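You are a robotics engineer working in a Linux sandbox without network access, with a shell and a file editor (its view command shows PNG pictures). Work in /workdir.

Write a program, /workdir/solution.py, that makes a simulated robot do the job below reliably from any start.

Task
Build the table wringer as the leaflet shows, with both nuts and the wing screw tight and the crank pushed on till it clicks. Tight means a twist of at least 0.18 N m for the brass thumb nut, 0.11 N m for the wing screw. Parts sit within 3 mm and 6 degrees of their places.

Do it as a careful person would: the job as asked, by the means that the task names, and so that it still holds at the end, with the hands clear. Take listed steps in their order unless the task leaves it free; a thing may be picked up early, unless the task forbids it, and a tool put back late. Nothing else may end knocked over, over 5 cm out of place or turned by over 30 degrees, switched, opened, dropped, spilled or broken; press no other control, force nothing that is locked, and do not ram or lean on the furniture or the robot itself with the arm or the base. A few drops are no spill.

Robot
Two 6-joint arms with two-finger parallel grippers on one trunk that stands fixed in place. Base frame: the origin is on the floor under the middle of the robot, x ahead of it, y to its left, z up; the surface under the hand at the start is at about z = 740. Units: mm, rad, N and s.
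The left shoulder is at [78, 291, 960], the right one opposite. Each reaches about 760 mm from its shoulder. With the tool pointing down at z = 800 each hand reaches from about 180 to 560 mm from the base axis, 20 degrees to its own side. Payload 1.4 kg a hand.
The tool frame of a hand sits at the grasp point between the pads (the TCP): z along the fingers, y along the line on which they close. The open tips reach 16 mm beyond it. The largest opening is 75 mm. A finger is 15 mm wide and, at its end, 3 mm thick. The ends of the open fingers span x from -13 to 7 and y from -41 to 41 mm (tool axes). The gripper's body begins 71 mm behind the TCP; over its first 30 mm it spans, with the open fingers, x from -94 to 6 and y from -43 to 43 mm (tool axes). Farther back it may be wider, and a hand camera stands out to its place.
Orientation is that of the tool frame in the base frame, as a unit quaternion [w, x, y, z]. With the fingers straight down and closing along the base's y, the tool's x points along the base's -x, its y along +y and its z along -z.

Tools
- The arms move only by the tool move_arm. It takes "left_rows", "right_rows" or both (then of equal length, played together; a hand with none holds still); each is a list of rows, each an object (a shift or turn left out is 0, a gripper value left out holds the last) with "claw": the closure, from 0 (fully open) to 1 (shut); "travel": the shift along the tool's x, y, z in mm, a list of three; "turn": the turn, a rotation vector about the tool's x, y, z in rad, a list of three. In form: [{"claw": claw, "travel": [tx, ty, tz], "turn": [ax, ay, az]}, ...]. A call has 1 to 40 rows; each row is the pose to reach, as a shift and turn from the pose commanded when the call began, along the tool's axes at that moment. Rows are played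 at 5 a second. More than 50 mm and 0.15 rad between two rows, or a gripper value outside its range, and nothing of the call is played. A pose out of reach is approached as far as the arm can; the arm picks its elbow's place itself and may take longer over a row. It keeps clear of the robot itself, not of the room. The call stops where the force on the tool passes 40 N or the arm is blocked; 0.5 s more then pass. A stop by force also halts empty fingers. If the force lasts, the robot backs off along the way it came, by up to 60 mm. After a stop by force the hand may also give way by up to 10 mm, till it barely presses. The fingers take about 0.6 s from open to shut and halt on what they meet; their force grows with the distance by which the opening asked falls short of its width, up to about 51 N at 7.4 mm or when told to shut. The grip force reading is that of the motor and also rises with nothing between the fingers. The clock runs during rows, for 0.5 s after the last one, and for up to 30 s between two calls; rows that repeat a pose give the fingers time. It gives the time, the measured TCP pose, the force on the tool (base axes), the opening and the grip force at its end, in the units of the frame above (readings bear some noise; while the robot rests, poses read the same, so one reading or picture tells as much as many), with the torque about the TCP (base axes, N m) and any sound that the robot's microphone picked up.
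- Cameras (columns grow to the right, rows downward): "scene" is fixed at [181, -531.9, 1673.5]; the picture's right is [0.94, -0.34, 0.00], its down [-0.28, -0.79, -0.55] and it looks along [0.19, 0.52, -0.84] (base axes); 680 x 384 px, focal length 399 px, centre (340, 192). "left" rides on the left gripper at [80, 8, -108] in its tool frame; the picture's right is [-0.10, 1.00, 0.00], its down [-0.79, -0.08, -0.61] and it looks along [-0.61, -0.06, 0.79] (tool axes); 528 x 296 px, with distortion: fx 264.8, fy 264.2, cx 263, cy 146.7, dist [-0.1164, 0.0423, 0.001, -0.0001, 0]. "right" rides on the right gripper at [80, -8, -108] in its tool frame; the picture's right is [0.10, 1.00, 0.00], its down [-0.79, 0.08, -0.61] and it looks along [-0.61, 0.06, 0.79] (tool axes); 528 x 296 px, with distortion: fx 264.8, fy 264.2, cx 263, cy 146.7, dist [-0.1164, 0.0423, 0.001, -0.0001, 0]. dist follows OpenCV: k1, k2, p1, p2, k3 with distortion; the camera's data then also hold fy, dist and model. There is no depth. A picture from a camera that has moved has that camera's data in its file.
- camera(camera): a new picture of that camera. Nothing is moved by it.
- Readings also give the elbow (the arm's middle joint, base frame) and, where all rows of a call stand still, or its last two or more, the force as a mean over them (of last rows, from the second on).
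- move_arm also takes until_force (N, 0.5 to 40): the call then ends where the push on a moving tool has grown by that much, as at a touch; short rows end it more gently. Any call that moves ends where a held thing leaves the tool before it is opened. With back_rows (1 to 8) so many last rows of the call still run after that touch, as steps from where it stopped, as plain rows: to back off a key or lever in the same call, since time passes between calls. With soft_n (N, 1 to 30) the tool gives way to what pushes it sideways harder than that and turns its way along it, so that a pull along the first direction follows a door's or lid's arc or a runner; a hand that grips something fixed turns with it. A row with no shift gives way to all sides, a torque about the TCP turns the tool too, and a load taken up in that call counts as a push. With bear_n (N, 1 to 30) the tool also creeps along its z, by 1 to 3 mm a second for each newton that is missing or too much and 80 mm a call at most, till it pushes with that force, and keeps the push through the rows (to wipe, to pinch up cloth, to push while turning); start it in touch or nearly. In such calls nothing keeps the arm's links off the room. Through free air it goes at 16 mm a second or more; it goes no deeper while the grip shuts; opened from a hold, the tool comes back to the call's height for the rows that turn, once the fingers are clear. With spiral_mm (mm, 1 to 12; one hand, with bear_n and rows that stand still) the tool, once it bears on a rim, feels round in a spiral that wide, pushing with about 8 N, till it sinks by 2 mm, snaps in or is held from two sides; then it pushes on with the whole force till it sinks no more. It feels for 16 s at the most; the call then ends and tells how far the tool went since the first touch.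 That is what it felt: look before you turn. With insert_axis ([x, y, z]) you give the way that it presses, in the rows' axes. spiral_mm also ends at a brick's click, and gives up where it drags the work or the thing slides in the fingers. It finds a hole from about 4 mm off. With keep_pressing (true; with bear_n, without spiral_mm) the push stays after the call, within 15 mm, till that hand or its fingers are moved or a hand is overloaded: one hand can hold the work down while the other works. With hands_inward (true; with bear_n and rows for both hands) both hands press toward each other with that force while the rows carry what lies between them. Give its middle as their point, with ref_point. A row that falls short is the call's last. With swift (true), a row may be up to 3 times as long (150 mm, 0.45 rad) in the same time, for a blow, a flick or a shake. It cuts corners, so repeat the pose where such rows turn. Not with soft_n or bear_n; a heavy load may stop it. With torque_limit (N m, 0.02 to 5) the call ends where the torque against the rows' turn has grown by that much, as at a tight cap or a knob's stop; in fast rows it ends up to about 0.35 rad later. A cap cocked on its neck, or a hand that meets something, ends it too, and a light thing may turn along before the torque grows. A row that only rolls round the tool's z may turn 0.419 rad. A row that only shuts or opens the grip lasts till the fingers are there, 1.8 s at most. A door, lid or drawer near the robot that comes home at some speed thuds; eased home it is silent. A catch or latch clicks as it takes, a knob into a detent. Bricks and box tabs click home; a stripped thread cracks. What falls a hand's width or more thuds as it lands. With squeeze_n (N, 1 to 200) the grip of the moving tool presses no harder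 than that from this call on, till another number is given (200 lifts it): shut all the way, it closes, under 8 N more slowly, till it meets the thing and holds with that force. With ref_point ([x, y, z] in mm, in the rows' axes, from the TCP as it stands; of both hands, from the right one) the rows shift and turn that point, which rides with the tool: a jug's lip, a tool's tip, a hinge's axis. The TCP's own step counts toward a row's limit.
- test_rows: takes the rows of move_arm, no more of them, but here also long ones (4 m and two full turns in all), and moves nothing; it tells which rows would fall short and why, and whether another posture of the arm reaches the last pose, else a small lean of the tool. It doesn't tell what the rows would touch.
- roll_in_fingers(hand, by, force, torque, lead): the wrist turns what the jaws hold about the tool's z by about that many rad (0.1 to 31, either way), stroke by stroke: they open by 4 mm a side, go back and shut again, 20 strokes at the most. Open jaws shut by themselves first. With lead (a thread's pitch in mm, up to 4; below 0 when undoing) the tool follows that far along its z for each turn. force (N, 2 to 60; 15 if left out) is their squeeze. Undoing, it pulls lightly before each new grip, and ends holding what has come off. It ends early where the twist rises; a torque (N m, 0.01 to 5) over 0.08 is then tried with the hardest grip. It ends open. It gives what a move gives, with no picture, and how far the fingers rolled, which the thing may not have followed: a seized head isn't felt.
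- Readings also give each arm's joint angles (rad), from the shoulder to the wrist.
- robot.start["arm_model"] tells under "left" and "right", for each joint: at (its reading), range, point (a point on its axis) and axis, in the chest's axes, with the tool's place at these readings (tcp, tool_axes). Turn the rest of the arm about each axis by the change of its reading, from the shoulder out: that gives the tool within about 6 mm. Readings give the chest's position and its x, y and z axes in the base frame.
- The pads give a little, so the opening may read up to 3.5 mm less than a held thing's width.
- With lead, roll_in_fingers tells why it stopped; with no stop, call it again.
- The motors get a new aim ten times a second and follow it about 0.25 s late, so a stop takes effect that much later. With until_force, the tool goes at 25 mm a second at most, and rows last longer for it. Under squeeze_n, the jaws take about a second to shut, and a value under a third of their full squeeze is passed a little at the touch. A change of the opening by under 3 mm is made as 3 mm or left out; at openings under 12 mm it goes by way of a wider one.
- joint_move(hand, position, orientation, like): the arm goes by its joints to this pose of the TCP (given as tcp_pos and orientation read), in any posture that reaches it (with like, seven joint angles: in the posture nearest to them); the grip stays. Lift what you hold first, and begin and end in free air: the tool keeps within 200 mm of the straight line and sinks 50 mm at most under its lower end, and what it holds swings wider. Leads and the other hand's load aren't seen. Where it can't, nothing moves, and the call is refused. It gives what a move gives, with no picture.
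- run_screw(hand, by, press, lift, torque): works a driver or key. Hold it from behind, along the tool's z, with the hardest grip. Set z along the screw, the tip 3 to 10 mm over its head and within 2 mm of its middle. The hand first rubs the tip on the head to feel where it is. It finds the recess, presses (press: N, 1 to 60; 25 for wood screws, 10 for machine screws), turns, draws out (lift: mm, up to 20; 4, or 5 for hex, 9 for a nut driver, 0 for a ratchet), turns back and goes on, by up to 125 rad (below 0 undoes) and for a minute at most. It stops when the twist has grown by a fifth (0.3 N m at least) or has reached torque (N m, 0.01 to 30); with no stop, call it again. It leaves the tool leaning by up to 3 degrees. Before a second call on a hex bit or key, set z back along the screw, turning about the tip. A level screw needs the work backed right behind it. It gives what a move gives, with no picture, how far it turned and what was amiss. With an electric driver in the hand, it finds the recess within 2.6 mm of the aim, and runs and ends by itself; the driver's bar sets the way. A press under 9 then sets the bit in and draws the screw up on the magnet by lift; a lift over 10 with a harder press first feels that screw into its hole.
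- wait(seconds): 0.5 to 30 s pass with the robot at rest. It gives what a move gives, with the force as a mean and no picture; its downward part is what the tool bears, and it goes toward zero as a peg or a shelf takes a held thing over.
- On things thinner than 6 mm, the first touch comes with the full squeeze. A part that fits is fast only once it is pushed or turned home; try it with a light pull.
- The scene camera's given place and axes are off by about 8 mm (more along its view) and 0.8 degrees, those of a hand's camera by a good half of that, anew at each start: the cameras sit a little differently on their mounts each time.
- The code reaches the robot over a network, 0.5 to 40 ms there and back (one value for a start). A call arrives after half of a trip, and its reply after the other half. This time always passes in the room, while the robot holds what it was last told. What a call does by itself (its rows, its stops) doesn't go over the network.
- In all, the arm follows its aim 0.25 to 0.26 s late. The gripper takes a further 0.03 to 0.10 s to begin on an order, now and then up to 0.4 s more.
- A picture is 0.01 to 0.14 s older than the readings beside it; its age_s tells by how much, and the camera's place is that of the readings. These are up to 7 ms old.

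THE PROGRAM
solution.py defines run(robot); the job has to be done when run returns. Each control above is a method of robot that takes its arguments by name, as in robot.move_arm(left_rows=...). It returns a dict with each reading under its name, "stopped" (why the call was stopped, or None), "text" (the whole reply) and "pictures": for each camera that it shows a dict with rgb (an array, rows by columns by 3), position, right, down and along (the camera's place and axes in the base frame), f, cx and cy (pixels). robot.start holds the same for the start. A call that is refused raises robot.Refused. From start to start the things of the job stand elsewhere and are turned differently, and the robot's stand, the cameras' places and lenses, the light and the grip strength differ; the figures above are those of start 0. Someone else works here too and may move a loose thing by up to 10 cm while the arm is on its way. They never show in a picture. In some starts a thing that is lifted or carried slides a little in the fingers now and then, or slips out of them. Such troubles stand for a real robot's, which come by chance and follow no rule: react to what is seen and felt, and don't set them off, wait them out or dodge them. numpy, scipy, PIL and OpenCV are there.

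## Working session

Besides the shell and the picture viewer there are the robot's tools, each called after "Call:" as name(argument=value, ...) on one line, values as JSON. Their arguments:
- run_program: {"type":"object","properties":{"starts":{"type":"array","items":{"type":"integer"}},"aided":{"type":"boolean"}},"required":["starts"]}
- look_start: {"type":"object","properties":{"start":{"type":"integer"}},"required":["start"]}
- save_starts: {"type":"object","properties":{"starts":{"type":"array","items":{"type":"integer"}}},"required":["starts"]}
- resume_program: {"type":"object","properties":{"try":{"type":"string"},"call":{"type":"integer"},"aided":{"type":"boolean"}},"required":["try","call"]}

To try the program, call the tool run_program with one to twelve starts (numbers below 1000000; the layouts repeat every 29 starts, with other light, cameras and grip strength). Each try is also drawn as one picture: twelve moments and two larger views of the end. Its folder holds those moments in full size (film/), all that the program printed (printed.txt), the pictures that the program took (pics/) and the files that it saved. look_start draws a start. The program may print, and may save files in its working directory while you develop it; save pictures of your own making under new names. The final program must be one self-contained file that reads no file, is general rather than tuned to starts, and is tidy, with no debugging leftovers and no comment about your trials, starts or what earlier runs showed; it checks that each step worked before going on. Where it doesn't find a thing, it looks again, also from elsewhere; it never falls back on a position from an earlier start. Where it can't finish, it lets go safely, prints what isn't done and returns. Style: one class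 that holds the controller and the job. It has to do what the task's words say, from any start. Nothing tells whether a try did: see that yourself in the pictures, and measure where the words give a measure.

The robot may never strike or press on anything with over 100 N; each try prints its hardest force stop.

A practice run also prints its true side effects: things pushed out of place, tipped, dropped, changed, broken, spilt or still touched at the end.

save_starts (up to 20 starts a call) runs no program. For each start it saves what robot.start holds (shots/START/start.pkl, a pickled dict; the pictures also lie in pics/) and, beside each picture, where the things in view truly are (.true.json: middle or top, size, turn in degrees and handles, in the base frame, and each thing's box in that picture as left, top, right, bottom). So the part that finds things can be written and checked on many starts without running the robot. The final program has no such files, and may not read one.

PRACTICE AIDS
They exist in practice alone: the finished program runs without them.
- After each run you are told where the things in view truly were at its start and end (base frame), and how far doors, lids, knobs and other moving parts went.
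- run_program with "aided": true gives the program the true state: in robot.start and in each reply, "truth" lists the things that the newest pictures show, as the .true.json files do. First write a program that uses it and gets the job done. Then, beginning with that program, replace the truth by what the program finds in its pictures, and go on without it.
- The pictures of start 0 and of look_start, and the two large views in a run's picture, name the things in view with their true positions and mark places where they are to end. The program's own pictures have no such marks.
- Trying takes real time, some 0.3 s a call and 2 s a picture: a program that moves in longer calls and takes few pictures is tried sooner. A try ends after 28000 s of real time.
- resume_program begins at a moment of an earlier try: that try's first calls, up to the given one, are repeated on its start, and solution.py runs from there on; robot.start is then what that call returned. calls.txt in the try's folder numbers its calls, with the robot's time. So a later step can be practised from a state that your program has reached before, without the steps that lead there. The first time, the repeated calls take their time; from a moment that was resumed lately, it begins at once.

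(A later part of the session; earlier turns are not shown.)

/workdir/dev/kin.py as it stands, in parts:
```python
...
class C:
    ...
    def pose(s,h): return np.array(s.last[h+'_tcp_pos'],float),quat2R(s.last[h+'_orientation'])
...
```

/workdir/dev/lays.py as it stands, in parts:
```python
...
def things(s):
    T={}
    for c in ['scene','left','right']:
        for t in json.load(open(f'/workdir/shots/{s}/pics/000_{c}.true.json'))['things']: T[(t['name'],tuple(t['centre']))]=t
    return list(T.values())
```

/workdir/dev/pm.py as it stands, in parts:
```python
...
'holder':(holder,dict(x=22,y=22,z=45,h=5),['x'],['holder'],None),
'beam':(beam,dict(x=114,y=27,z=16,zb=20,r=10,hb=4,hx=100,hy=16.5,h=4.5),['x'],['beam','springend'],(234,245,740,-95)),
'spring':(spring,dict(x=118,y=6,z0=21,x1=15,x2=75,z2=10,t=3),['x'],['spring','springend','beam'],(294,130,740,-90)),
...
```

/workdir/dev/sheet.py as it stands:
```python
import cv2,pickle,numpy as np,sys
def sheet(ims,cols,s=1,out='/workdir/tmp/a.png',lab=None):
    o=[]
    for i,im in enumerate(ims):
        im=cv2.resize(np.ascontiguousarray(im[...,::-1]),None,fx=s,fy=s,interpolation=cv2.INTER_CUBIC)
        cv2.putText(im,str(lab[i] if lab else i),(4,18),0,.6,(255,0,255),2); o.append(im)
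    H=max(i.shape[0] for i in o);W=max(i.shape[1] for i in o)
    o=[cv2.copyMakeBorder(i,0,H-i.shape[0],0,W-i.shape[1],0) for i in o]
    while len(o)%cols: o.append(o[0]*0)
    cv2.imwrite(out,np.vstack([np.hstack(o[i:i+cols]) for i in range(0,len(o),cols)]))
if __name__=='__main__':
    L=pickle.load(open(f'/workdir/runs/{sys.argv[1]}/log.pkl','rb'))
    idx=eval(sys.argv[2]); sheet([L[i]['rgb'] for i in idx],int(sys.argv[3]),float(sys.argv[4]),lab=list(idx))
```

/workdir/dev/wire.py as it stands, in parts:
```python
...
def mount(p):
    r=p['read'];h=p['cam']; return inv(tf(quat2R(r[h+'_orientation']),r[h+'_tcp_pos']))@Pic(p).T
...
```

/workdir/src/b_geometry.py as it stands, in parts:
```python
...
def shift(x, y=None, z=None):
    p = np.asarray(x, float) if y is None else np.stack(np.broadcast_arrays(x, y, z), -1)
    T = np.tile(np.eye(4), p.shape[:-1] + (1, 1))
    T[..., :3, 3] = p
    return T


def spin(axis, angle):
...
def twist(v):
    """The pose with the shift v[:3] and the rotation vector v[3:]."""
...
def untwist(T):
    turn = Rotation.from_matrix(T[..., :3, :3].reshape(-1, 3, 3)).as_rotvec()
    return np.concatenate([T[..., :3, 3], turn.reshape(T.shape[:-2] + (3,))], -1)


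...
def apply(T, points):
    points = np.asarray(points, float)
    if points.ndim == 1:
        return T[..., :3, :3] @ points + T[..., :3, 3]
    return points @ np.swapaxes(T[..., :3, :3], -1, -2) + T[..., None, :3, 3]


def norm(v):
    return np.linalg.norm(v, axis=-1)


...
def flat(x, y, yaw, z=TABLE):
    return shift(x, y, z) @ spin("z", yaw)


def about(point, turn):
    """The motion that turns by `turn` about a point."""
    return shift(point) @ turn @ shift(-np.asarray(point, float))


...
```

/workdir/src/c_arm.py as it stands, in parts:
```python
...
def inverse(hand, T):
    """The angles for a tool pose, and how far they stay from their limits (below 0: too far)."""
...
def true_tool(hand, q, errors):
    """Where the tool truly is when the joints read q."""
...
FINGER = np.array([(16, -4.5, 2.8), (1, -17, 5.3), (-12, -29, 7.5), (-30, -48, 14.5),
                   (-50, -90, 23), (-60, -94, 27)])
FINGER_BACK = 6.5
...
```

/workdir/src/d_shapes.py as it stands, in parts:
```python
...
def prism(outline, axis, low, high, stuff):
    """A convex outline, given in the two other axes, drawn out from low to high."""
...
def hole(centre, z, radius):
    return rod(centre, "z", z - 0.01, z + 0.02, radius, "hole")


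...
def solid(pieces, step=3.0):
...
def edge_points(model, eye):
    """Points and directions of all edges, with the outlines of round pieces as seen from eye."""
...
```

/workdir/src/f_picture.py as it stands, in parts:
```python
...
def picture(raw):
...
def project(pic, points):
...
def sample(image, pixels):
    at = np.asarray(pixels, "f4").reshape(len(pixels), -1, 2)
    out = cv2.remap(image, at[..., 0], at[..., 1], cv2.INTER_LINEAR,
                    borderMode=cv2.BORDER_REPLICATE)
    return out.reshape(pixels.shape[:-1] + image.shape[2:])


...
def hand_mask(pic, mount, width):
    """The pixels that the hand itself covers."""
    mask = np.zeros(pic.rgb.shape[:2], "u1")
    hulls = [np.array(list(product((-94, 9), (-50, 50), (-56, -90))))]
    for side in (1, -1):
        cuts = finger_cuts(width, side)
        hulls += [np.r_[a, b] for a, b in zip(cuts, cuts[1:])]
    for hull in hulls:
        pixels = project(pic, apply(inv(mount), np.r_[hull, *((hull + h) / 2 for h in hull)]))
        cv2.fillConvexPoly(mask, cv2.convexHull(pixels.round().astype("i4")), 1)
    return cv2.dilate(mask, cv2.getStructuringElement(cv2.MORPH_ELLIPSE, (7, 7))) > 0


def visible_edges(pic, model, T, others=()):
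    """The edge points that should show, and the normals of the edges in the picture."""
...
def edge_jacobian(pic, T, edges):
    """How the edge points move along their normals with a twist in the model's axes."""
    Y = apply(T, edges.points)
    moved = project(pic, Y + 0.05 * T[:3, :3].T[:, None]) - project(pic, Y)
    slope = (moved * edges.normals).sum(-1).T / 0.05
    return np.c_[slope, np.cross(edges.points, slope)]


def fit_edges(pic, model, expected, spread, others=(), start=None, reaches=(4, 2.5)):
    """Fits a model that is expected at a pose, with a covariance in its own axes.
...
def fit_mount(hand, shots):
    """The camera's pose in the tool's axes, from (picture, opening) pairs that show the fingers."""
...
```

```bash
cd /workdir/src && cat > e_parts.py <<'E'
# ---------------------------------------------------------------------------------------------
# The wringer. Its x runs along the rollers to the crank, its front is at -y. The origin of each
# part is in the middle of its underside; that of a roller, crank or screw is on its axis.

SIGNS = (1, -1)
STUDS = ((100.0, -16.5), (-100.0, 16.5))
PIN_X, PIN_Y = 60.0, 57.6


def frame_shape():
    pieces = [box(-124.6, 115, -69.3, 69.3, 0, 10, "green"),
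              prism([(-24, 10), (24, 10), (14, 95.7), (-14, 95.7)], "x", -123, -119.4, "red")]
    for stud in STUDS:
        pieces += [rod(stud, "z", 171, 212, 3.7, "steel"), rod(stud, "z", 212, 218, 3.7, "steel", 2)]
    for s in SIGNS:
        pieces.append(prism([(-49.3, 10), (49.3, 10), (26.6, 54), (-26.6, 54)], "x",
                            s * 92.5, s * 107.5, "green"))
        for t in SIGNS:
            pin, tip = (s * PIN_X, t * PIN_Y), 89.5 if t > 0 else 108.5
            post = [(t * 6.9, 54), (t * 26.6, 54), (t * 26.6, 171), (t * 10.8, 171), (t * 6.9, 165.3)]
            pieces += [prism(post, "x", s * 92.5, s * 107.5, "green"),
                       rod(pin, "z", 10, 84, 5.6, "green"), rod(pin, "z", 84, tip, 4, "steel"),
                       rod(pin, "z", tip, tip + 5.4, 4, "steel", 2.8)]
    return solid(pieces, 4)


def slider_shape(core, prongs, stuff):
    """A bearing or pressure block: a core between two flanges, each with two prongs."""
    pieces = [box(-9.2, 9.2, -6, 6, *core, stuff)]
    for s in SIGNS:
        pieces.append(box(s * 9.2, s * 12.6, -14, 14, *core, stuff))
        pieces += [box(s * 9.2, s * 12.6, t * 7.25, t * 14, *prongs, stuff) for t in SIGNS]
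    return solid(pieces, 1.5)


SHAPES = {
    "frame": frame_shape(),
    "bearing": slider_shape((0, 16), (16, 22), "brass"),
    "block": slider_shape((6.3, 26), (0, 6.3), "black"),
    "collar": solid([rod((0, 0), "z", 0, 12, 9.8, "steel"), hole((0, 0), 12, 4.4)], 1.5),
    "guide": solid([rod((0, 0), "z", 0, 22, 10.1, "yellow"), hole((0, 0), 22, 4.4)], 1.5),
    "nut": solid([rod((0, 0), "z", 5.5, 17, 14, "brass"), hole((0, 0), 17, 4.3)], 1.5),
    "board": solid([box(-80, 80, -25, 25, 0, 12, "wood")]
                   + [hole((s * PIN_X, 0), 12, 4.7) for s in SIGNS]),
    "beam": solid([box(-114, 114, -27, 27, 0, 16, "red"), rod((0, 0), "z", 16, 20.1, 10.4, "brass"),
                   hole((0, 0), 20.1, 4.45)] + [hole(stud, 16, 4.45) for stud in STUDS]),
}


E
cat > g_filter.py <<'E'
class Wringer:
    """The controller of both arms, and the job."""

    # -- what is known: the errors of the arms and the places of the things --------------------

    def add_thing(self, kind, pose, spread=(8.0, 0.1)):
        thing = Record(kind=kind, model=SHAPES[kind], pose=pose, slot=len(self.cov), hand=None,
                       seat=None, lost=False)
        self.cov = np.pad(self.cov, (0, 3))
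        self.things.append(thing)
        self.doubt(thing, *spread)
        return thing

    def doubt(self, thing, mm, rad):
        """Keeps the thing's pose as a guess that is only this good."""
        slot = slice(thing.slot, thing.slot + 3)
        self.cov[slot] = self.cov[:, slot] = 0
        self.cov[slot, slot] = np.diag([mm ** 2, mm ** 2, rad ** 2])

    def forget_local(self, hand, q):
        """The local part of an arm's error holds only near the posture where it was seen."""
        keep = np.exp(-norm(q - self.seen_at[hand]) / 0.5)
        self.seen_at[hand] = q
        rows = np.arange(len(self.cov))[self.arm_slot[hand]][LOCAL]
        self.errors[hand][LOCAL] *= keep
        self.cov[rows] *= keep
        self.cov[:, rows] *= keep
        self.cov[rows, rows] += (1 - keep ** 2) * ARM_SPREAD[LOCAL] ** 2

    def eye(self, pic):
        return true_tool(pic.hand, pic.q, self.errors[pic.hand]) @ self.mount[pic.hand]

    def expect(self, pic, thing):
        """The thing's pose in the camera's axes, and its derivative by the filter's state."""
        self.forget_local(pic.hand, pic.q)
        nudges = 1e-3 * ARM_SPREAD
        errors = self.errors[pic.hand] + np.r_[[0 * nudges], np.diag(nudges)]
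        T = inv(true_tool(pic.hand, pic.q, errors) @ self.mount[pic.hand]) @ thing.pose
        H = np.zeros((6, len(self.cov)))
        H[:, self.arm_slot[pic.hand]] = untwist(inv(T[0]) @ T[1:]).T / nudges
        H[:3, thing.slot:thing.slot + 2] = thing.pose[:2, :3].T
        H[3:, thing.slot + 2] = thing.pose[2, :3]
        return T[0], H

    def occluders(self, pic, thing):
        back = inv(self.eye(pic))
        others = [(o.model, back @ o.pose) for o in self.things
                  if o is not thing and not o.hand and not o.lost]
        load = self.load[pic.hand]
        if load and load is not thing:
            others.append((load.model, inv(self.mount[pic.hand]) @ load.held))
        return others

    def measure(self, pic, thing, start=None, least=0.55):
        """Fits a resting thing in a picture; a good fit goes into the filter."""
        expected, H = self.expect(pic, thing)
        sight = inv(expected)[:3, 3] - thing.model.middle
        floor = np.diag([0.12 ** 2] * 3 + [(0.08 * DEG) ** 2] * 3)
        floor[:3, :3] += np.outer(sight, sight) * 0.003 ** 2
        spread = H @ self.cov @ H.T + floor
        blur = np.sqrt(np.trace(spread[:3, :3]) + np.trace(spread[3:, 3:]) * thing.model.radius ** 2 / 3)
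        reach = np.clip(1.5 * blur * pic.focal[0] / norm(sight), 3, 10 if start is None else 6)
        reaches = [r for r in (reach, 0.55 * reach) if r > 2.5] + [2.5]
        fit = fit_edges(pic, thing.model, expected, spread, self.occluders(pic, thing), start, reaches)
        miss = untwist(inv(expected) @ fit.T)
        fit.surprise = miss @ np.linalg.solve(spread, miss)
        fit.good = fit.share >= least and fit.count >= 12 and fit.surprise < 60
        if fit.good:
            damp = np.linalg.inv(2 * np.eye(6) + fit.info @ floor)
            info, pull = damp @ fit.info, damp @ (fit.info + np.linalg.inv(spread)) @ miss
            gain = self.cov @ H.T @ np.linalg.inv(np.eye(6) + info @ (spread - floor))
            self.cov -= gain @ info @ H @ self.cov
            self.cov = (self.cov + self.cov.T) / 2
            self.correct(gain @ pull)
        return fit

    def correct(self, change):
        for hand in HANDS:
            self.errors[hand] += change[self.arm_slot[hand]]
        for thing in self.things:
            dx, dy, turn = change[thing.slot:thing.slot + 3]
            thing.pose = shift(dx, dy, 0) @ about(thing.pose[:3, 3], spin("z", turn)) @ thing.pose

E
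cd /workdir; cat > dev/off.py <<'E'
"""offline helpers"""
import sys,pickle,glob,time,json; sys.path.insert(0,'/workdir/dev')
exec(''.join(open(f).read() for f in sorted(glob.glob('/workdir/src/[a-g]_*.py'))))
from sheet import sheet
np.set_printoptions(suppress=True,precision=2,linewidth=200)
def qpose(r,h):
    w,x,y,z=r[h+'_orientation']; T=shift(r[h+'_tcp_pos']); T[:3,:3]=Rotation.from_quat([x,y,z,w]).as_matrix(); return T
def offline(L,fing=None):
    s=Wringer(); s.things=[]; s.cov=np.diag(np.tile(ARM_SPREAD**2,2)); n=len(ARM_SPREAD)
    s.arm_slot={'left':slice(0,n),'right':slice(n,2*n)}; s.errors={h:ARM_USUAL.copy() for h in HANDS}; s.seen_at={h:np.zeros(6) for h in HANDS}; s.load={h:None for h in HANDS}; s.mount={}; s.given={}
    P=[]
    for h in HANDS:
        S=[p for p in L if p['cam']==h]
        m=np.array([inv(qpose(p['read'],h))@picture(p).given for p in S]); s.given[h]=m[0]@twist(np.median(untwist(inv(m[0])@m),0))
        s.mount[h],q=fit_mount(h,[(picture(p),p['read'][h+'_width']) for p in S[:8]])
    for p in L:
        if p['cam']=='scene': P.append(None); continue
        h=p['cam']; pic=picture(p); pic.hand=h; pic.q=inverse(h,pic.given@inv(s.given[h]))[0]; pic.hidden=hand_mask(pic,s.mount[h],p['read'][h+'_width']); pic.tag=p['tag']; pic.raw=p; P.append(pic)
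    return s,P
def draw(pic,items,s=3,box=None,gam=.7,mask=False):
    im=(255*(pic.rgb/255.)**gam).astype('u1')
    if mask: im[cv2.morphologyEx(pic.hidden.astype('u1'),cv2.MORPH_GRADIENT,np.ones((2,2)))>0]=(0,255,0)
    im=cv2.resize(im,None,fx=s,fy=s,interpolation=cv2.INTER_CUBIC)
    for i,(M,T) in enumerate(items):
        E=visible_edges(pic,M,T,[o for j,o in enumerate(items) if j!=i])
        for u in E.pixels: cv2.circle(im,tuple((((u+.5)*s-.5)*16).astype(int)),int(5*s),(255,0,255) if i%2==0 else (0,255,255),-1,cv2.LINE_AA,4)
    if box is not None: im=im[int(max(box[1],0)*s):int(box[3]*s),int(max(box[0],0)*s):int(box[2]*s)]
    return im
def crop(pic,M,T,size=330,others=()):
    u=project(pic,apply(T,M.corners)); a=np.clip(u.min(0)-8,0,[510,280]); b=np.clip(u.max(0)+8,a+10,[528,296]); im=draw(pic,[(M,T),*others],4,(*a,*b)); s=size/max(im.shape[:2]); return cv2.resize(im,None,fx=s,fy=s,interpolation=cv2.INTER_AREA)
E
cat > dev/t21.py <<'E'
from off import *
L=sum([pickle.load(open(f'/workdir/runs/{r}_start21/log.pkl','rb')) for r in ('006','007','008')],[])
s,P=offline(L); FP,obs=pickle.load(open('/workdir/tmp/fobs.pkl','rb'))
F=s.add_thing('frame',flat(419,57,-91*DEG)@shift(5,0,0),(.5,.005))
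for i,pic in enumerate(P[1:27]):
    t=time.time(); f=s.measure(pic,F,start=obs[i][1] if i<1 or pic.hand!=P[i].hand or not f.good else None); print(i,pic.hand,round(f.share,2),int(f.count),round(f.surprise,1),round(time.time()-t,2),end=' | ')
print()
for h in HANDS: print(s.errors[h]/np.where(ARM_SPREAD<.5,DEG,1))
for kind,pos in (('bearing',(446,225,-62)),('block',(318,-142,-71)),('collar',(421,-321,0)),('guide',(506,-299,0)),('nut',(525,-154,0)),('board',(547,-410,-127)),('beam',(234,245,-95))):
    th=s.add_thing(kind,flat(pos[0],pos[1],pos[2]*DEG),(1,.02))
    for pic in P[27:]:
        if pic and pic.tag==kind:
            f=s.measure(pic,th); print(kind,round(f.share,2),int(f.count),round(f.surprise,1),end=' | ')
    print(th.pose[:2,3])
for h in HANDS: print(s.errors[h]/np.where(ARM_SPREAD<.5,DEG,1))
pickle.dump([(p.raw,s.eye(p),p.hidden) for p in P[27:] if p],open('/workdir/tmp/p21.pkl','wb'))
sheet([draw(p,[(t.model,inv(s.eye(p))@t.pose) for t in s.things],2,mask=True) for p in (P[3],P[20],P[50],P[95])],2,.9)
E
cd dev; python3 t21.py
```

```text
0 left 0.84 459 4.8 0.04 | 1 left 0.85 663 2.5 0.03 | 2 left 0.84 676 1.4 0.03 | 3 left 0.85 793 1.1 0.02 | 4 left 0.92 464 0.9 0.02 | 5 left 0.93 487 0.6 0.01 | 6 left 0.9 575 0.6 0.03 | 7 left 0.85 547 0.4 0.02 | 8 left 0.91 261 0.2 0.01 | 9 left 0.91 689 1.5 0.02 | 10 left 0.89 671 0.9 0.02 | 11 left 0.85 490 1.1 0.02 | 12 left 0.85 443 0.1 0.01 | 13 right 0.89 495 0.5 0.03 | 14 right 0.89 731 3.3 0.04 | 15 right 0.89 696 0.4 0.03 | 16 right 0.92 737 2.9 0.02 | 17 right 0.9 625 2.7 0.02 | 18 right 0.93 610 2.7 0.02 | 19 right 0.89 414 3.8 0.02 | 20 right 0.9 540 1.6 0.02 | 21 right 0.93 606 1.9 0.02 | 22 right 0.84 425 2.4 0.02 | 23 right 0.91 519 2.1 0.02 | 24 right 0.9 629 2.4 0.02 | 25 right 0.93 622 1.7 0.02 | 
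[ 0.15 -0.39  0.52 -3.05 -1.17  2.97 -0.01  0.01  0.01  0.   -0.01  0.    0.04  0.03  0.28  0.99 -8.91  4.5  -3.14  0.07 -0.53 -0.72  0.05  0.05 -0.04 -0.06]
[-0.03  0.06 -0.42  2.42  0.35 -0.61  0.08  0.03  0.03  0.    0.03  0.04  0.05  0.04  0.28  0.96  8.81 -0.11 -7.12 -0.   -0.65 -0.91 -0.38  1.52  0.09  0.  ]
bearing 0.8 74 0.8 | bearing 0.89 124 2.2 | bearing 0.84 113 3.2 | bearing 0.69 139 3.9 | bearing 0.73 140 1.8 | bearing 0.83 113 1.4 | [446.88 224.94]
block 0.75 72 0.5 | block 0.61 135 4.4 | block 0.43 135 2.9 | block 0.71 136 2.7 | block 0.33 135 2.4 | block 0.85 105 2.7 | [ 317.86 -141.37]
collar 1.0 55 0.7 | collar 0.9 60 3.0 | collar 0.88 60 3.7 | collar 0.91 67 4.6 | collar 0.36 62 0.7 | collar 0.97 63 0.4 | [ 421.11 -320.84]
guide 1.0 57 3.0 | guide 0.98 61 0.7 | guide 0.97 76 5.5 | guide 0.98 59 1.5 | guide 0.97 71 6.2 | guide 0.97 67 1.4 | [ 506.7  -298.37]
nut 0.79 69 0.9 | nut 0.97 72 0.8 | nut 0.88 81 0.9 | nut 0.93 85 0.4 | nut 0.99 77 0.6 | nut 0.86 81 0.7 | [ 525.99 -154.04]
board 0.99 178 1.7 | board 0.97 188 0.4 | board 0.88 183 3.6 | board 0.97 213 3.6 | [ 547.72 -409.43]
beam 1.0 219 4.7 | beam 0.99 226 5.0 | beam 0.99 233 10.5 | beam 0.99 239 4.7 | [233.66 244.22]
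[ 0.04 -0.15  0.24 -2.93 -1.13  2.99  0.07 -0.03 -0.02  0.01  0.04  0.03 -0.02  0.09  0.07  1.01 -8.38  4.18 -2.93  0.13 -0.5  -0.43  0.24 -1.31 -0.05 -0.13]
[-0.11 -0.12 -0.17  2.67  0.39 -0.73  0.11 -0.02 -0.05 -0.04  0.03  0.03 -0.02  0.04  0.06  0.74  9.29  1.2  -7.51 -0.31 -0.51 -1.18 -0.46  0.56  0.05 -0.04]
```

View /workdir/tmp/a.png

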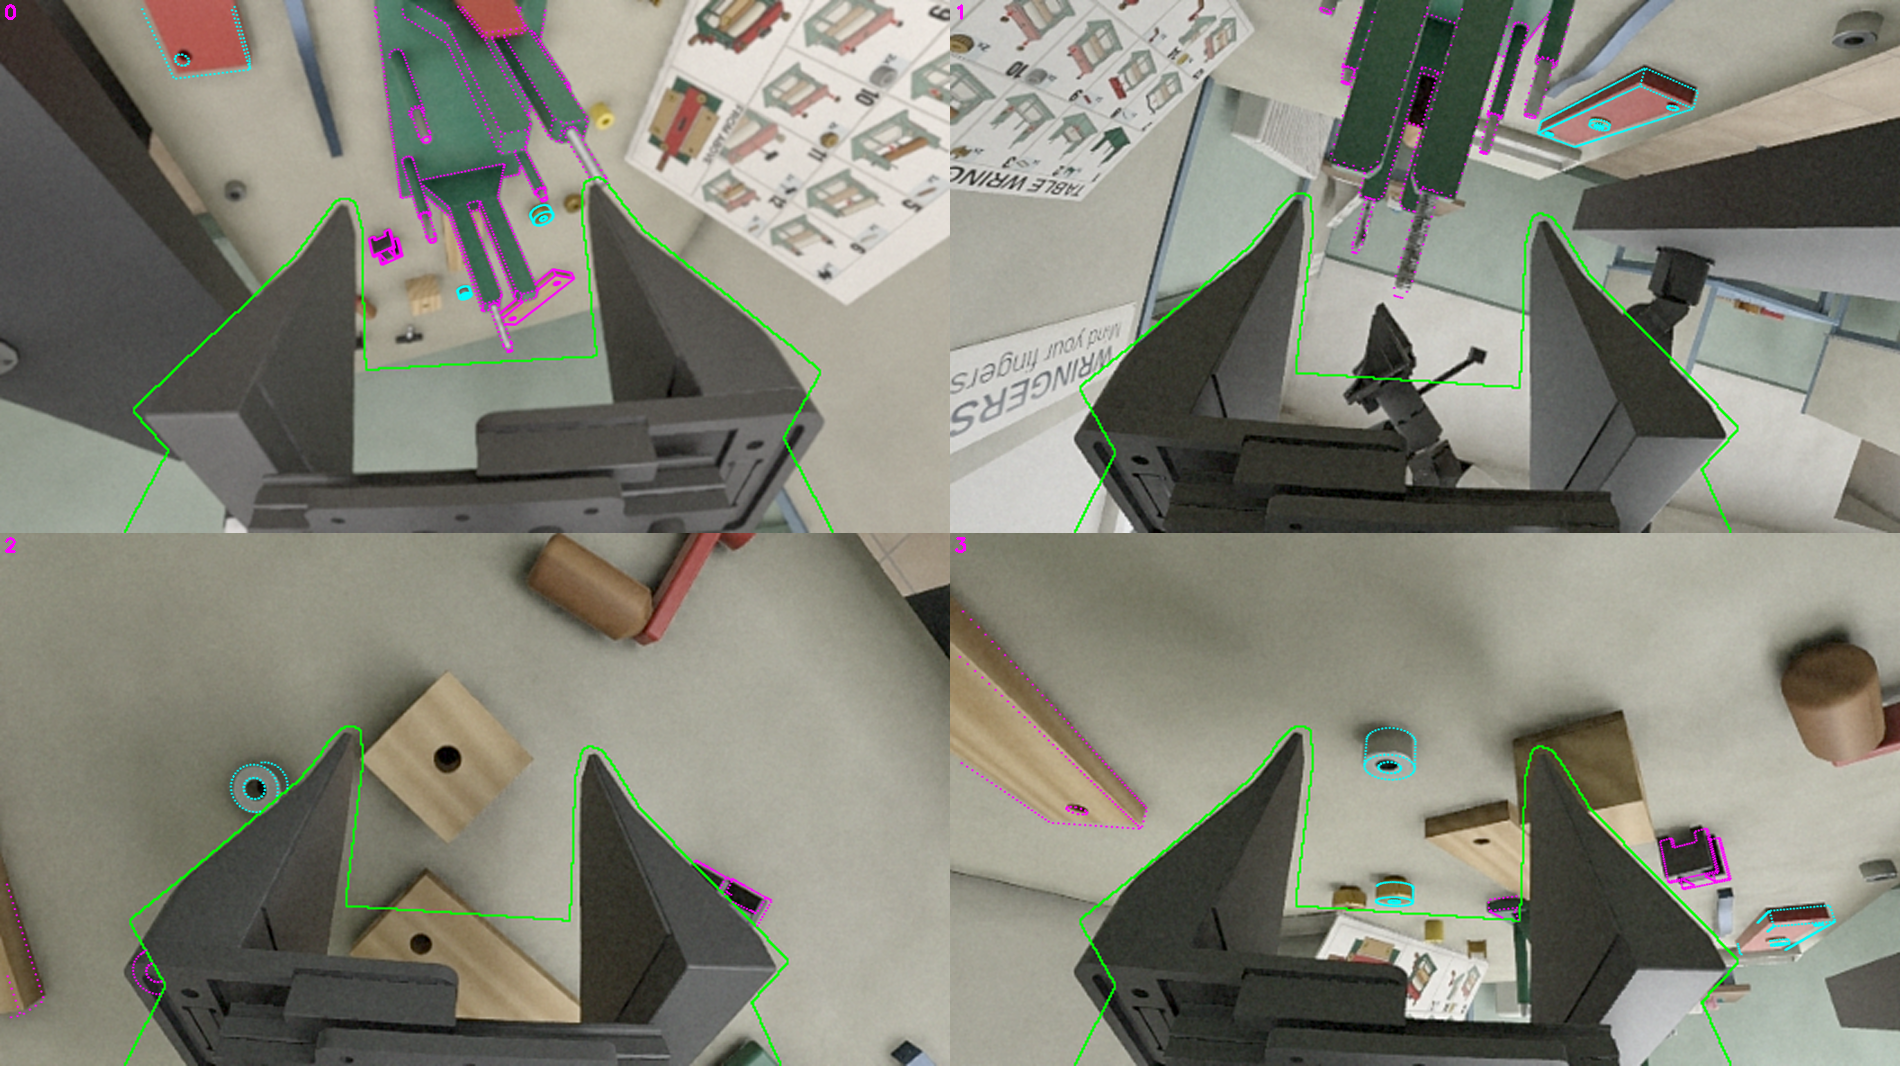

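```bash
cd /workdir; python3 - <<'E'
import re
p='src/c_arm.py'; s=open(p).read(); s=s.replace("(-50, -90, 23), (-60, -94, 27)])","(-50, -90, 23), (-65, -94, 29)])"); open(p,'w').write(s)
p='src/f_picture.py'; s=open(p).read(); s=s.replace("(-94, 9), (-50, 50), (-56, -90)","(-94, 7), (-58, 58), (-63, -90)"); open(p,'w').write(s)
E
cat > dev/rect.py <<'E'
from off import *
D=pickle.load(open('/workdir/tmp/p21.pkl','rb'))
def rect(tag,c,z,half,sc=4,n=6):
    ims=[]
    for raw,eye,hid in D:
        if raw['tag']==tag:
            pic=picture(raw); g=np.arange(-half,half,1/sc); X,Y=np.meshgrid(g,g,indexing='ij'); W=np.stack([c[0]-X,c[1]-Y,0*X+z],-1)
            im=sample(pic.rgb,project(pic,apply(inv(eye),W.reshape(-1,3))).reshape(X.shape+(2,))); im=(255*(im/255)**.7).astype('u1')
            for k in range(-half//10*10+10,half,10):
                for j in range(-half//10*10+10,half,10): cv2.circle(im,(int((half+k)*sc),int((half+j)*sc)),2 if k and j else 3,(0,0,255),-1)
            ims.append(im)
    return ims[:n]
if __name__=='__main__':
    for raw,eye,_ in D:
        if raw['tag'] in('crank','wing','holder'): print(raw['tag'],raw['P'],eye[:3,3])
    c={r['tag']:r['P'] for r,_,_ in D if 'P' in r}
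    sheet(rect('crank',c['crank'],752,70,4.5,3)+rect('wing',c['wing'],746,45,7,3)+rect('holder',c['holder'],780,45,7,3),3,1)
E
cd dev; python3 t21.py >/dev/null; python3 rect.py
```

```text
holder (345, -285, 760) [ 345.92 -282.33  945.25]
holder (345, -285, 760) [ 220.4  -291.45  888.63]
holder (345, -285, 760) [ 334.22 -410.21  888.49]
holder (345, -285, 760) [ 347.88 -158.86  888.6 ]
holder (345, -285, 760) [ 222.18 -353.63  869.2 ]
holder (345, -285, 760) [ 398.81 -327.23  924.97]
crank (215, -290, 750) [ 230.13 -282.56  944.75]
crank (215, -290, 750) [ 208.19 -213.09  926.79]
crank (215, -290, 750) [ 238.53 -373.4   925.19]
crank (215, -290, 750) [ 251.62 -181.75  905.63]
crank (215, -290, 750) [ 221.28 -378.8   922.22]
crank (215, -290, 750) [ 283.84 -280.6   935.4 ]
wing (323, -416, 748) [ 322.61 -415.    942.01]
wing (323, -416, 748) [ 200.99 -410.31  895.18]
wing (323, -416, 748) [ 328.81 -534.86  892.86]
wing (323, -416, 748) [ 323.61 -283.85  887.26]
wing (323, -416, 748) [ 206.45 -509.6   862.4 ]
wing (323, -416, 748) [ 412.39 -351.47  908.74]
```

View /workdir/tmp/a.png

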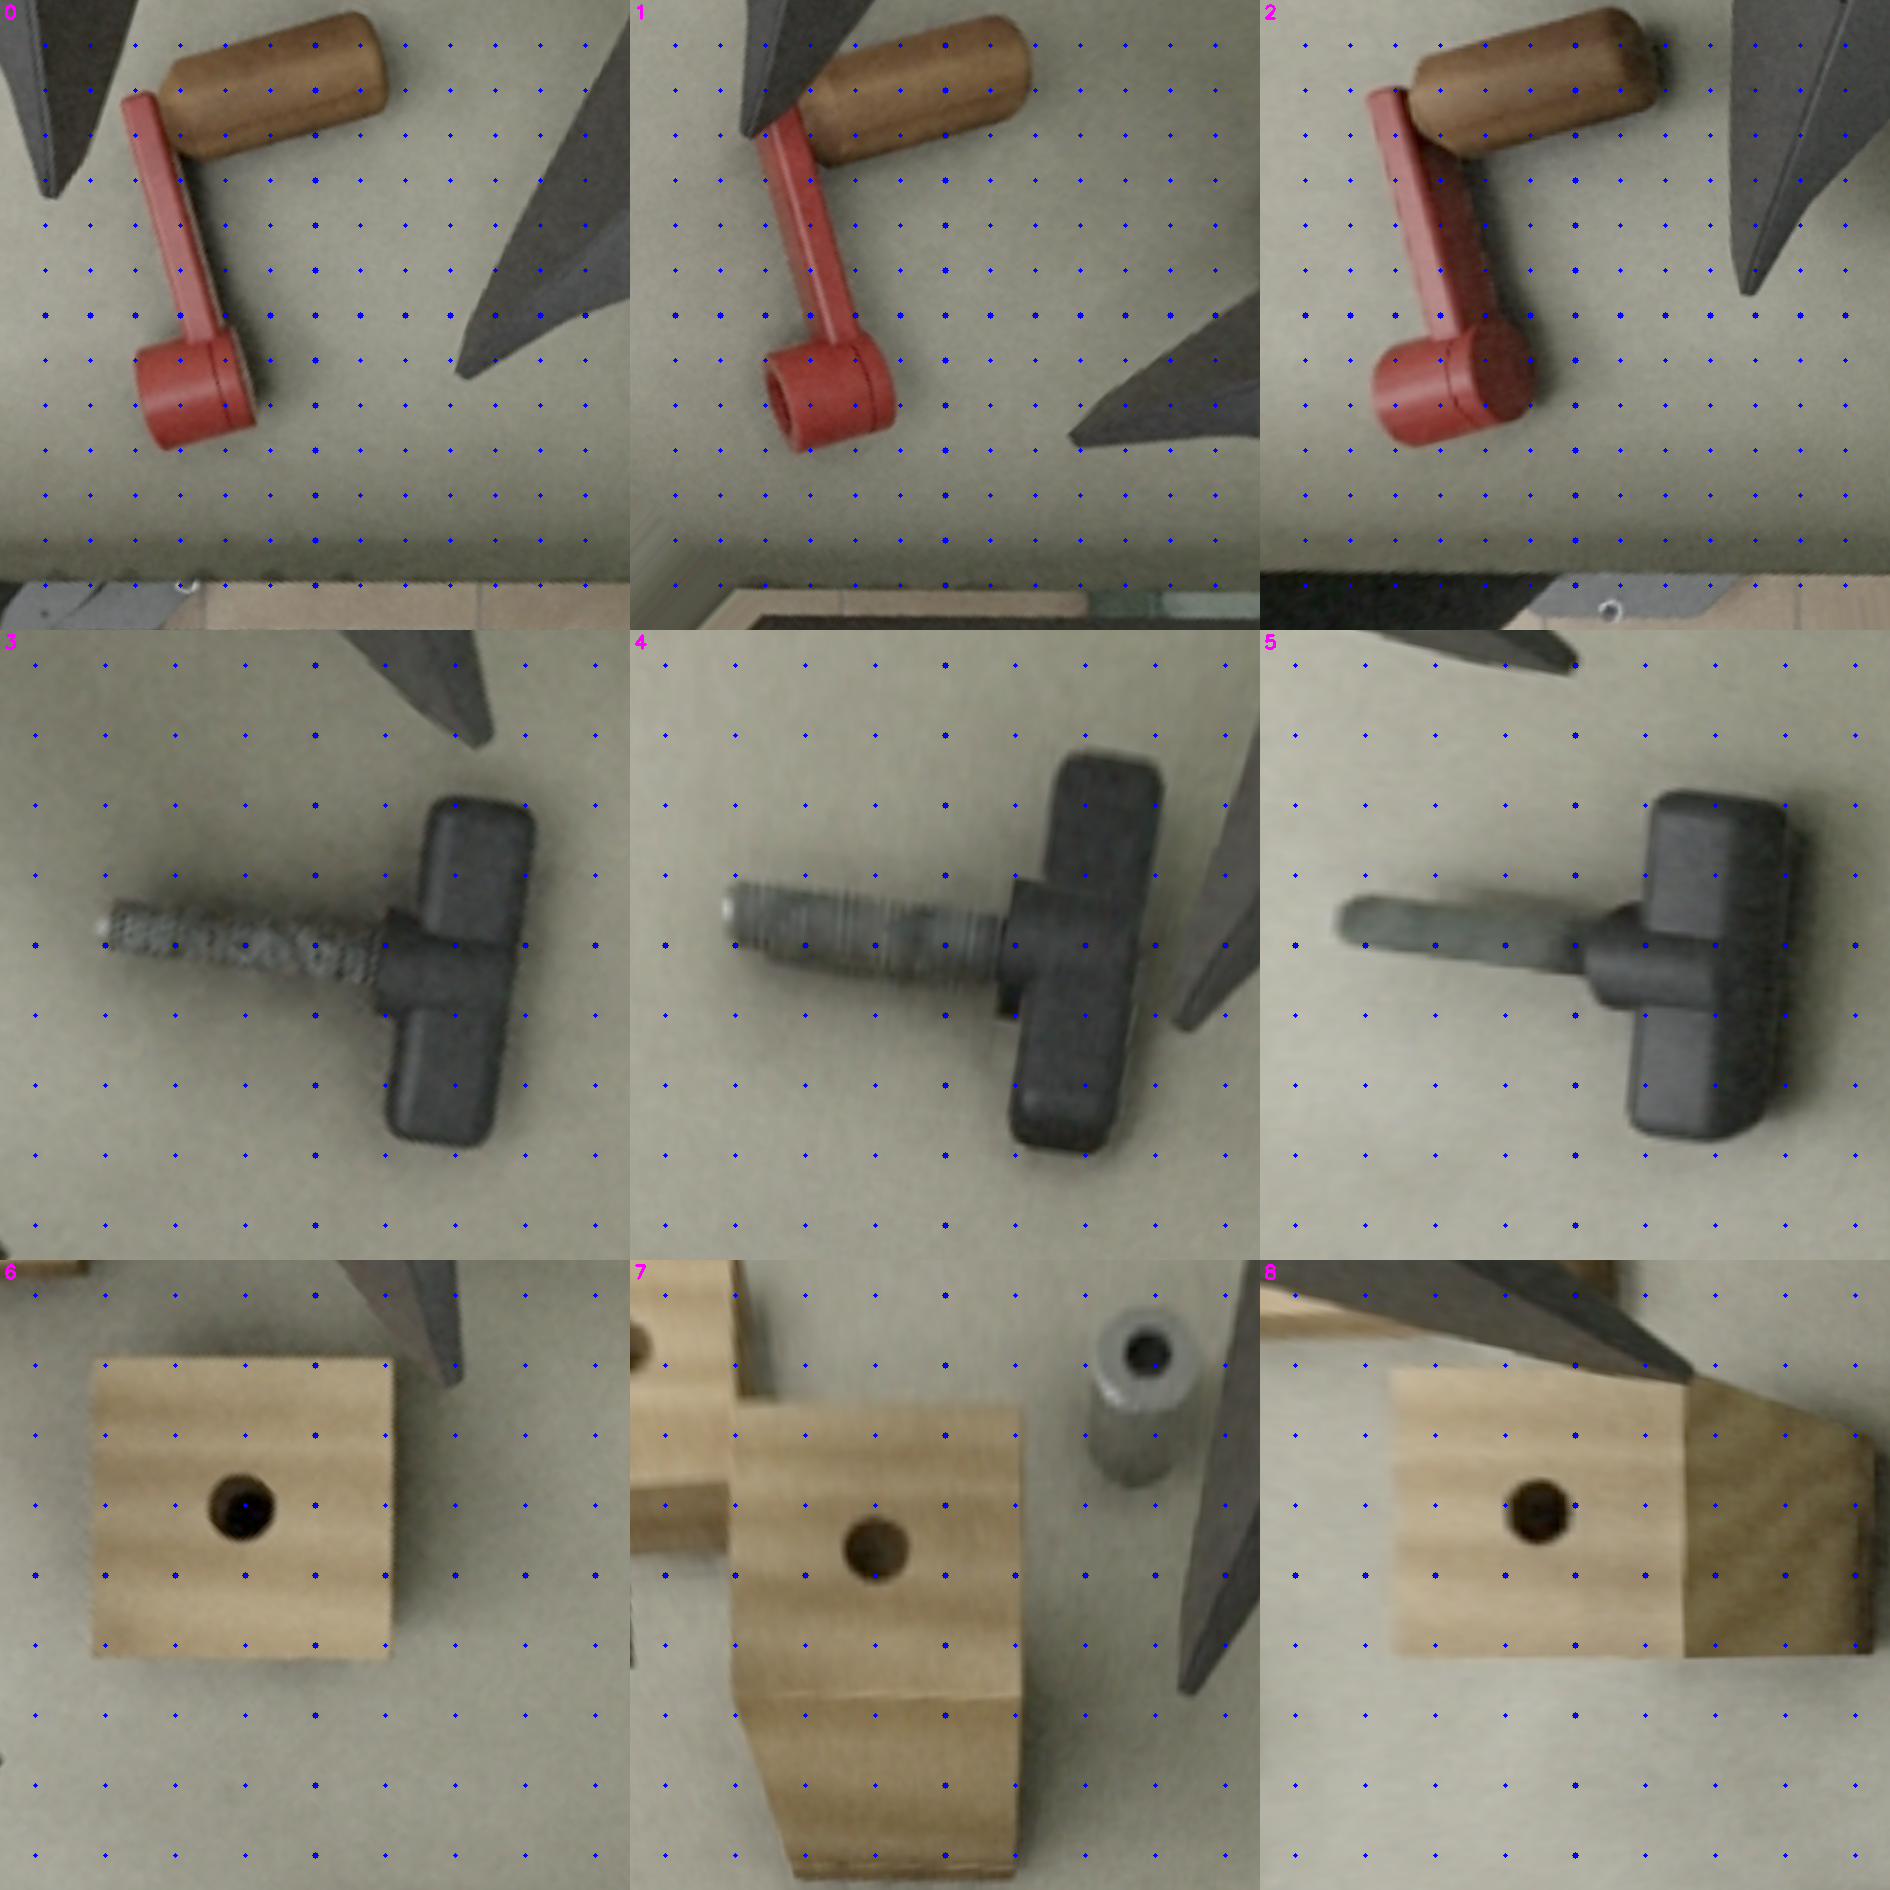

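```bash
cd /workdir; cat > dev/pm2.py <<'E'
from off import *
from scipy.spatial import cKDTree
def ns(P): return Record(**P)
def crank(g):
    return solid([rod((0,0),'x',0,g.h,g.r,'red'),rod((0,0),'x',-.02,.01,g.hr,'hole'),box(g.a0,g.a1,9,g.ay,-g.az,g.az,'red'),
      rod((g.cy,0),'x',g.a1,g.c1,g.c0,'brown',g.cr),rod((g.cy,0),'x',g.c1,g.c2,g.cr,'brown'),rod((g.cy,0),'x',g.c2,g.c3,g.cr,'brown',g.ce)],2), flat(g.X,g.Y,g.A*DEG,740+g.Z)@spin('x',g.B*DEG)
def wing(g):
    w=[(-g.w,g.w0+g.c),(-g.w+g.c,g.w0),(g.w-g.c,g.w0),(g.w,g.w0+g.c),(g.w,g.w1-g.c),(g.w-g.c,g.w1),(-g.w+g.c,g.w1),(-g.w,g.w1-g.c)]
    return solid([prism(w,'y',-g.t,g.t,'black'),rod((0,0),'z',g.h0,g.h1,g.r,'black'),rod((0,0),'z',2,g.h0,g.s,'steel'),rod((0,0),'z',0,2,g.s0,'steel',g.s)],1.5), flat(g.X,g.Y,g.A*DEG,740+g.Z)@spin('x',g.B*DEG)@spin('z',g.C*DEG)
def holder(g): return solid([box(-g.x,g.x,-g.x,g.x,0,g.z,'wood'),hole((0,0),g.z,g.h)],2),flat(g.X,g.Y,g.A*DEG)
def spring(g):
    O=[]; pts=[(0,g.z0),(g.x1,g.z1),(g.x2,g.z2),(g.x3,g.z3),(g.x,g.z4)]
    for s in SIGNS:
        for (a,b),(c,d) in zip(pts,pts[1:]): O.append(prism([(s*a,b),(s*c,d),(s*c,d-g.t),(s*a,b-g.t)],'y',-g.y,g.y,'blue'))
        O.append(box(s*(g.x-2.5),s*g.x,-g.y,g.y,0,g.z4-g.t,'blue'))
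    return solid(O,3),flat(g.X,g.Y,g.A*DEG)
def pan(g):
    O=[prism([(s*a,t*b) for s,t,o in((1,1,1),(-1,1,-1),(-1,-1,1),(1,-1,-1)) for a,b in((g.x-g.i,g.y-g.c-g.i),(g.x-g.c-g.i,g.y-g.i))[::o]],'z',0,2,'white')]
    for s in SIGNS:
        O+=[prism([(s*(g.y-g.i),0),(s*g.y,g.z),(s*(g.y-g.t),g.z),(s*(g.y-g.t-g.i),0)],'x',-g.x+g.c,g.x-g.c,'white'),prism([(s*(g.x-g.i),0),(s*g.x,g.z),(s*(g.x-g.t),g.z),(s*(g.x-g.t-g.i),0)],'y',-g.y+g.c,g.y-g.c,'white')]
    return solid(O,4),flat(g.X,g.Y,g.A*DEG)
def roller(g): return solid([rod((0,0),'x',-g.b,g.b,g.r,'a'),rod((0,0),'x',g.b,g.p,g.s,'steel'),rod((0,0),'x',-g.m,-g.b,g.s,'steel')],3),flat(g.X,g.Y,g.A*DEG,740+g.Z)
def ring(g): return solid([rod((0,0),'z',g.z0,g.z,g.r,'a'),hole((0,0),g.z,g.h)],1.5),flat(g.X,g.Y,0)
K={'crank':(crank,dict(h=21,r=11.7,hr=6.5,a0=8,a1=15.3,ay=66.6,az=8,cy=61,c0=7,c1=20,c2=61,c3=66,cr=11.3,ce=8,X=196.4,Y=-253.3,A=-78,Z=11.7,B=0),[],['crank']),
'wing':(wing,dict(w=25,w0=44.7,w1=59.5,c=2.5,t=5.5,h0=40.7,h1=59,r=7.5,s=4,s0=2.5,X=325.5,Y=-385.3,A=-7,Z=4,B=86,C=0),[],['wing']),
'holder':(holder,dict(x=22,z=35,h=4.9,X=354.5,Y=-274.5,A=0),[],['holder']),
'spring':(spring,dict(z0=21,x1=20,z1=20,x2=45,z2=15,x3=80,z3=9,x=118,z4=9,t=2.5,y=6,X=294,Y=130,A=-90),['x1','x2','x3','t'],['spring','springend','beam']),
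'pan':(pan,dict(x=89,y=50,z=20,t=2.5,c=6,i=.3,X=268,Y=479,A=-177),['c'],['pan']),
'wood':(roller,dict(b=85,r=22,p=137,m=116,s=6,X=421.5,Y=454.5,A=-93,Z=30),[],['roller','rollend']),
'top':(roller,dict(b=85,r=22,p=116,m=116,s=6,X=503,Y=449,A=-93,Z=30),[],['roller','rollend']),
'collar':(ring,dict(z0=0,z=12,r=9.8,h=4.4,X=421,Y=-321),['z0'],['collar']),
'nut':(ring,dict(z0=5.5,z=17,r=14,h=4.3,X=526,Y=-154),[],['nut']),
}
def bundle(build,P,fix,obs,its=14):
    names=[n for n in P if n not in fix]
    for it in range(its):
        M,W=build(ns(P)); Ms=[]
        for k in names:
            for d in (.01,-.01):
                M2,W2=build(ns({**P,k:P[k]+d}))
                if len(M2.points)==len(M.points): break
            Ms.append((M2,W2,d))
        A=np.eye(len(names))*.1; b=np.zeros(len(names)); qs=[]
        for o in obs:
            pic=o[0]; T0=inv(o[1])@W; S=np.diag([1.2**2]*3+[(.25*DEG)**2]*3)
            f=fit_edges(pic,M,T0,S,reaches=(5,3) if it<its/2 else (3,2)); qs.append(f.share); o[2]=f.T
            if f.share<.3: continue
            E=f.edges; eye=inv(f.T)[:3,3]; X0=edge_points(M,eye)[0]; idx=cKDTree(X0).query(E.points)[1]; u0=project(pic,apply(f.T,X0[idx])); cols=[]
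            for M2,W2,d in Ms:
                X2=edge_points(M2,eye)[0]
                cols.append(((project(pic,apply(f.T@inv(W)@W2,X2[idx]))-u0)*E.normals).sum(1)/d if len(X2)==len(X0) else np.zeros(len(u0)))
            Jp=np.array(cols).T; J=edge_jacobian(pic,f.T,E); w=E.weight; B=Jp.T@(J*w[:,None])
            A+=Jp.T@(Jp*w[:,None])-B@np.linalg.solve(J.T@(J*w[:,None])+np.linalg.inv(S),B.T); b+=Jp.T@(w*E.miss)
        for k,x in zip(names,np.linalg.solve(A,b)): P[k]+=float(np.clip(1.2*x,-1.5,1.5))
    sd=np.sqrt(np.diag(np.linalg.inv(A))); print(' '.join(f'{k}={P[k]:.2f}({s:.1f})' for k,s in zip(names,sd)),'\nq',np.array(qs))
if __name__=='__main__':
  D=pickle.load(open('/workdir/tmp/p21.pkl','rb')); ims=[]
  for k in sys.argv[1].split(','):
    f,P,fix,tags=K[k]; obs=[]
    for raw,eye,hid in D:
        if raw['tag'] in tags: pic=picture(raw); pic.hidden=hid; obs.append([pic,eye,None])
    print(k); bundle(f,P,fix,obs); M,W=f(ns(P))
    obs.sort(key=lambda o:-len(visible_edges(o[0],M,o[2]).points))
    ims+=[crop(o[0],M,o[2],470) for o in obs[:4]]
  sheet(ims,4,1)
E
cd dev; python3 pm2.py crank,wing,holder,spring,pan,wood,top,collar,nut; python3 -c "
import cv2; a=cv2.imread('/workdir/tmp/a.png'); cv2.imwrite('/workdir/tmp/a.png',cv2.resize(a[:470*6],None,fx=.75,fy=.75,interpolation=cv2.INTER_AREA))"
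```

```text
crank
h=21.02(0.2) r=11.50(0.1) hr=6.95(0.3) a0=11.95(0.1) a1=18.11(0.2) ay=64.65(0.4) az=7.52(0.2) cy=59.03(0.4) c0=1.95(0.8) c1=23.39(0.3) c2=65.20(0.6) c3=67.20(0.4) cr=11.76(0.1) ce=10.95(0.3) X=196.38(0.5) Y=-253.07(0.5) A=-74.62(0.2) Z=11.03(1.1) B=-0.56(0.3) 
q [0.91 0.82 0.84 0.84 0.85 0.9 ]
wing
w=24.38(0.1) w0=44.08(0.2) w1=59.15(0.2) c=2.16(0.2) t=3.71(0.1) h0=39.93(0.2) h1=57.29(3.2) r=7.75(0.1) s=3.84(0.1) s0=2.26(0.4) X=327.12(0.5) Y=-384.69(0.5) A=-7.64(0.2) Z=6.13(0.7) B=89.89(0.3) C=4.65(0.4) 
q [0.87 0.87 0.77 0.87 0.79 0.89]
holder
x=21.76(0.1) z=34.91(0.2) h=4.85(0.1) X=354.90(0.5) Y=-274.82(0.5) A=-0.12(0.2) 
q [0.99 0.98 0.83 0.94 0.9  0.97]
spring
z0=18.99(0.6) z1=17.62(0.5) z2=12.14(0.5) z3=6.81(0.5) x=117.56(0.3) z4=7.14(0.4) y=6.04(0.0) X=295.14(0.3) Y=130.28(0.4) A=-90.44(0.1) 
q [1.   0.99 0.93 0.99 1.   0.97 1.   1.   0.91 0.76 0.98 1.   0.73 0.78]
pan
x=88.66(0.2) y=49.87(0.1) z=19.85(0.4) t=2.81(0.1) i=-0.29(0.3) X=268.99(0.6) Y=474.45(0.6) A=-177.23(0.1) 
q [0.7  0.96 0.63 0.69]
wood
b=85.32(0.3) r=22.02(0.1) p=136.77(0.4) m=114.91(0.6) s=5.91(0.1) X=423.50(0.4) Y=453.06(0.5) A=-93.83(0.1) Z=28.06(0.6) 
q [0.9  1.   0.88 0.83 0.8  0.79 0.76 0.98 0.64 0.76]
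top
b=85.38(0.3) r=21.77(0.1) p=115.93(0.4) m=115.14(0.5) s=5.92(0.1) X=505.45(0.5) Y=446.89(0.4) A=-93.80(0.1) Z=28.56(0.6) 
q [1.   0.99 0.83 0.94 0.81 0.9  0.84 0.88 0.34 0.83]
collar
z=11.94(0.2) r=9.50(0.1) h=4.30(0.1) X=421.30(0.5) Y=-320.77(0.5) 
q [1.   0.92 0.94 0.91 0.91 0.98]
nut
z0=5.20(0.8) z=17.31(0.8) r=13.33(0.1) h=4.15(0.1) X=526.88(0.5) Y=-153.29(0.5) 
q [1.   0.92 0.91 0.85 0.89 0.96]
```

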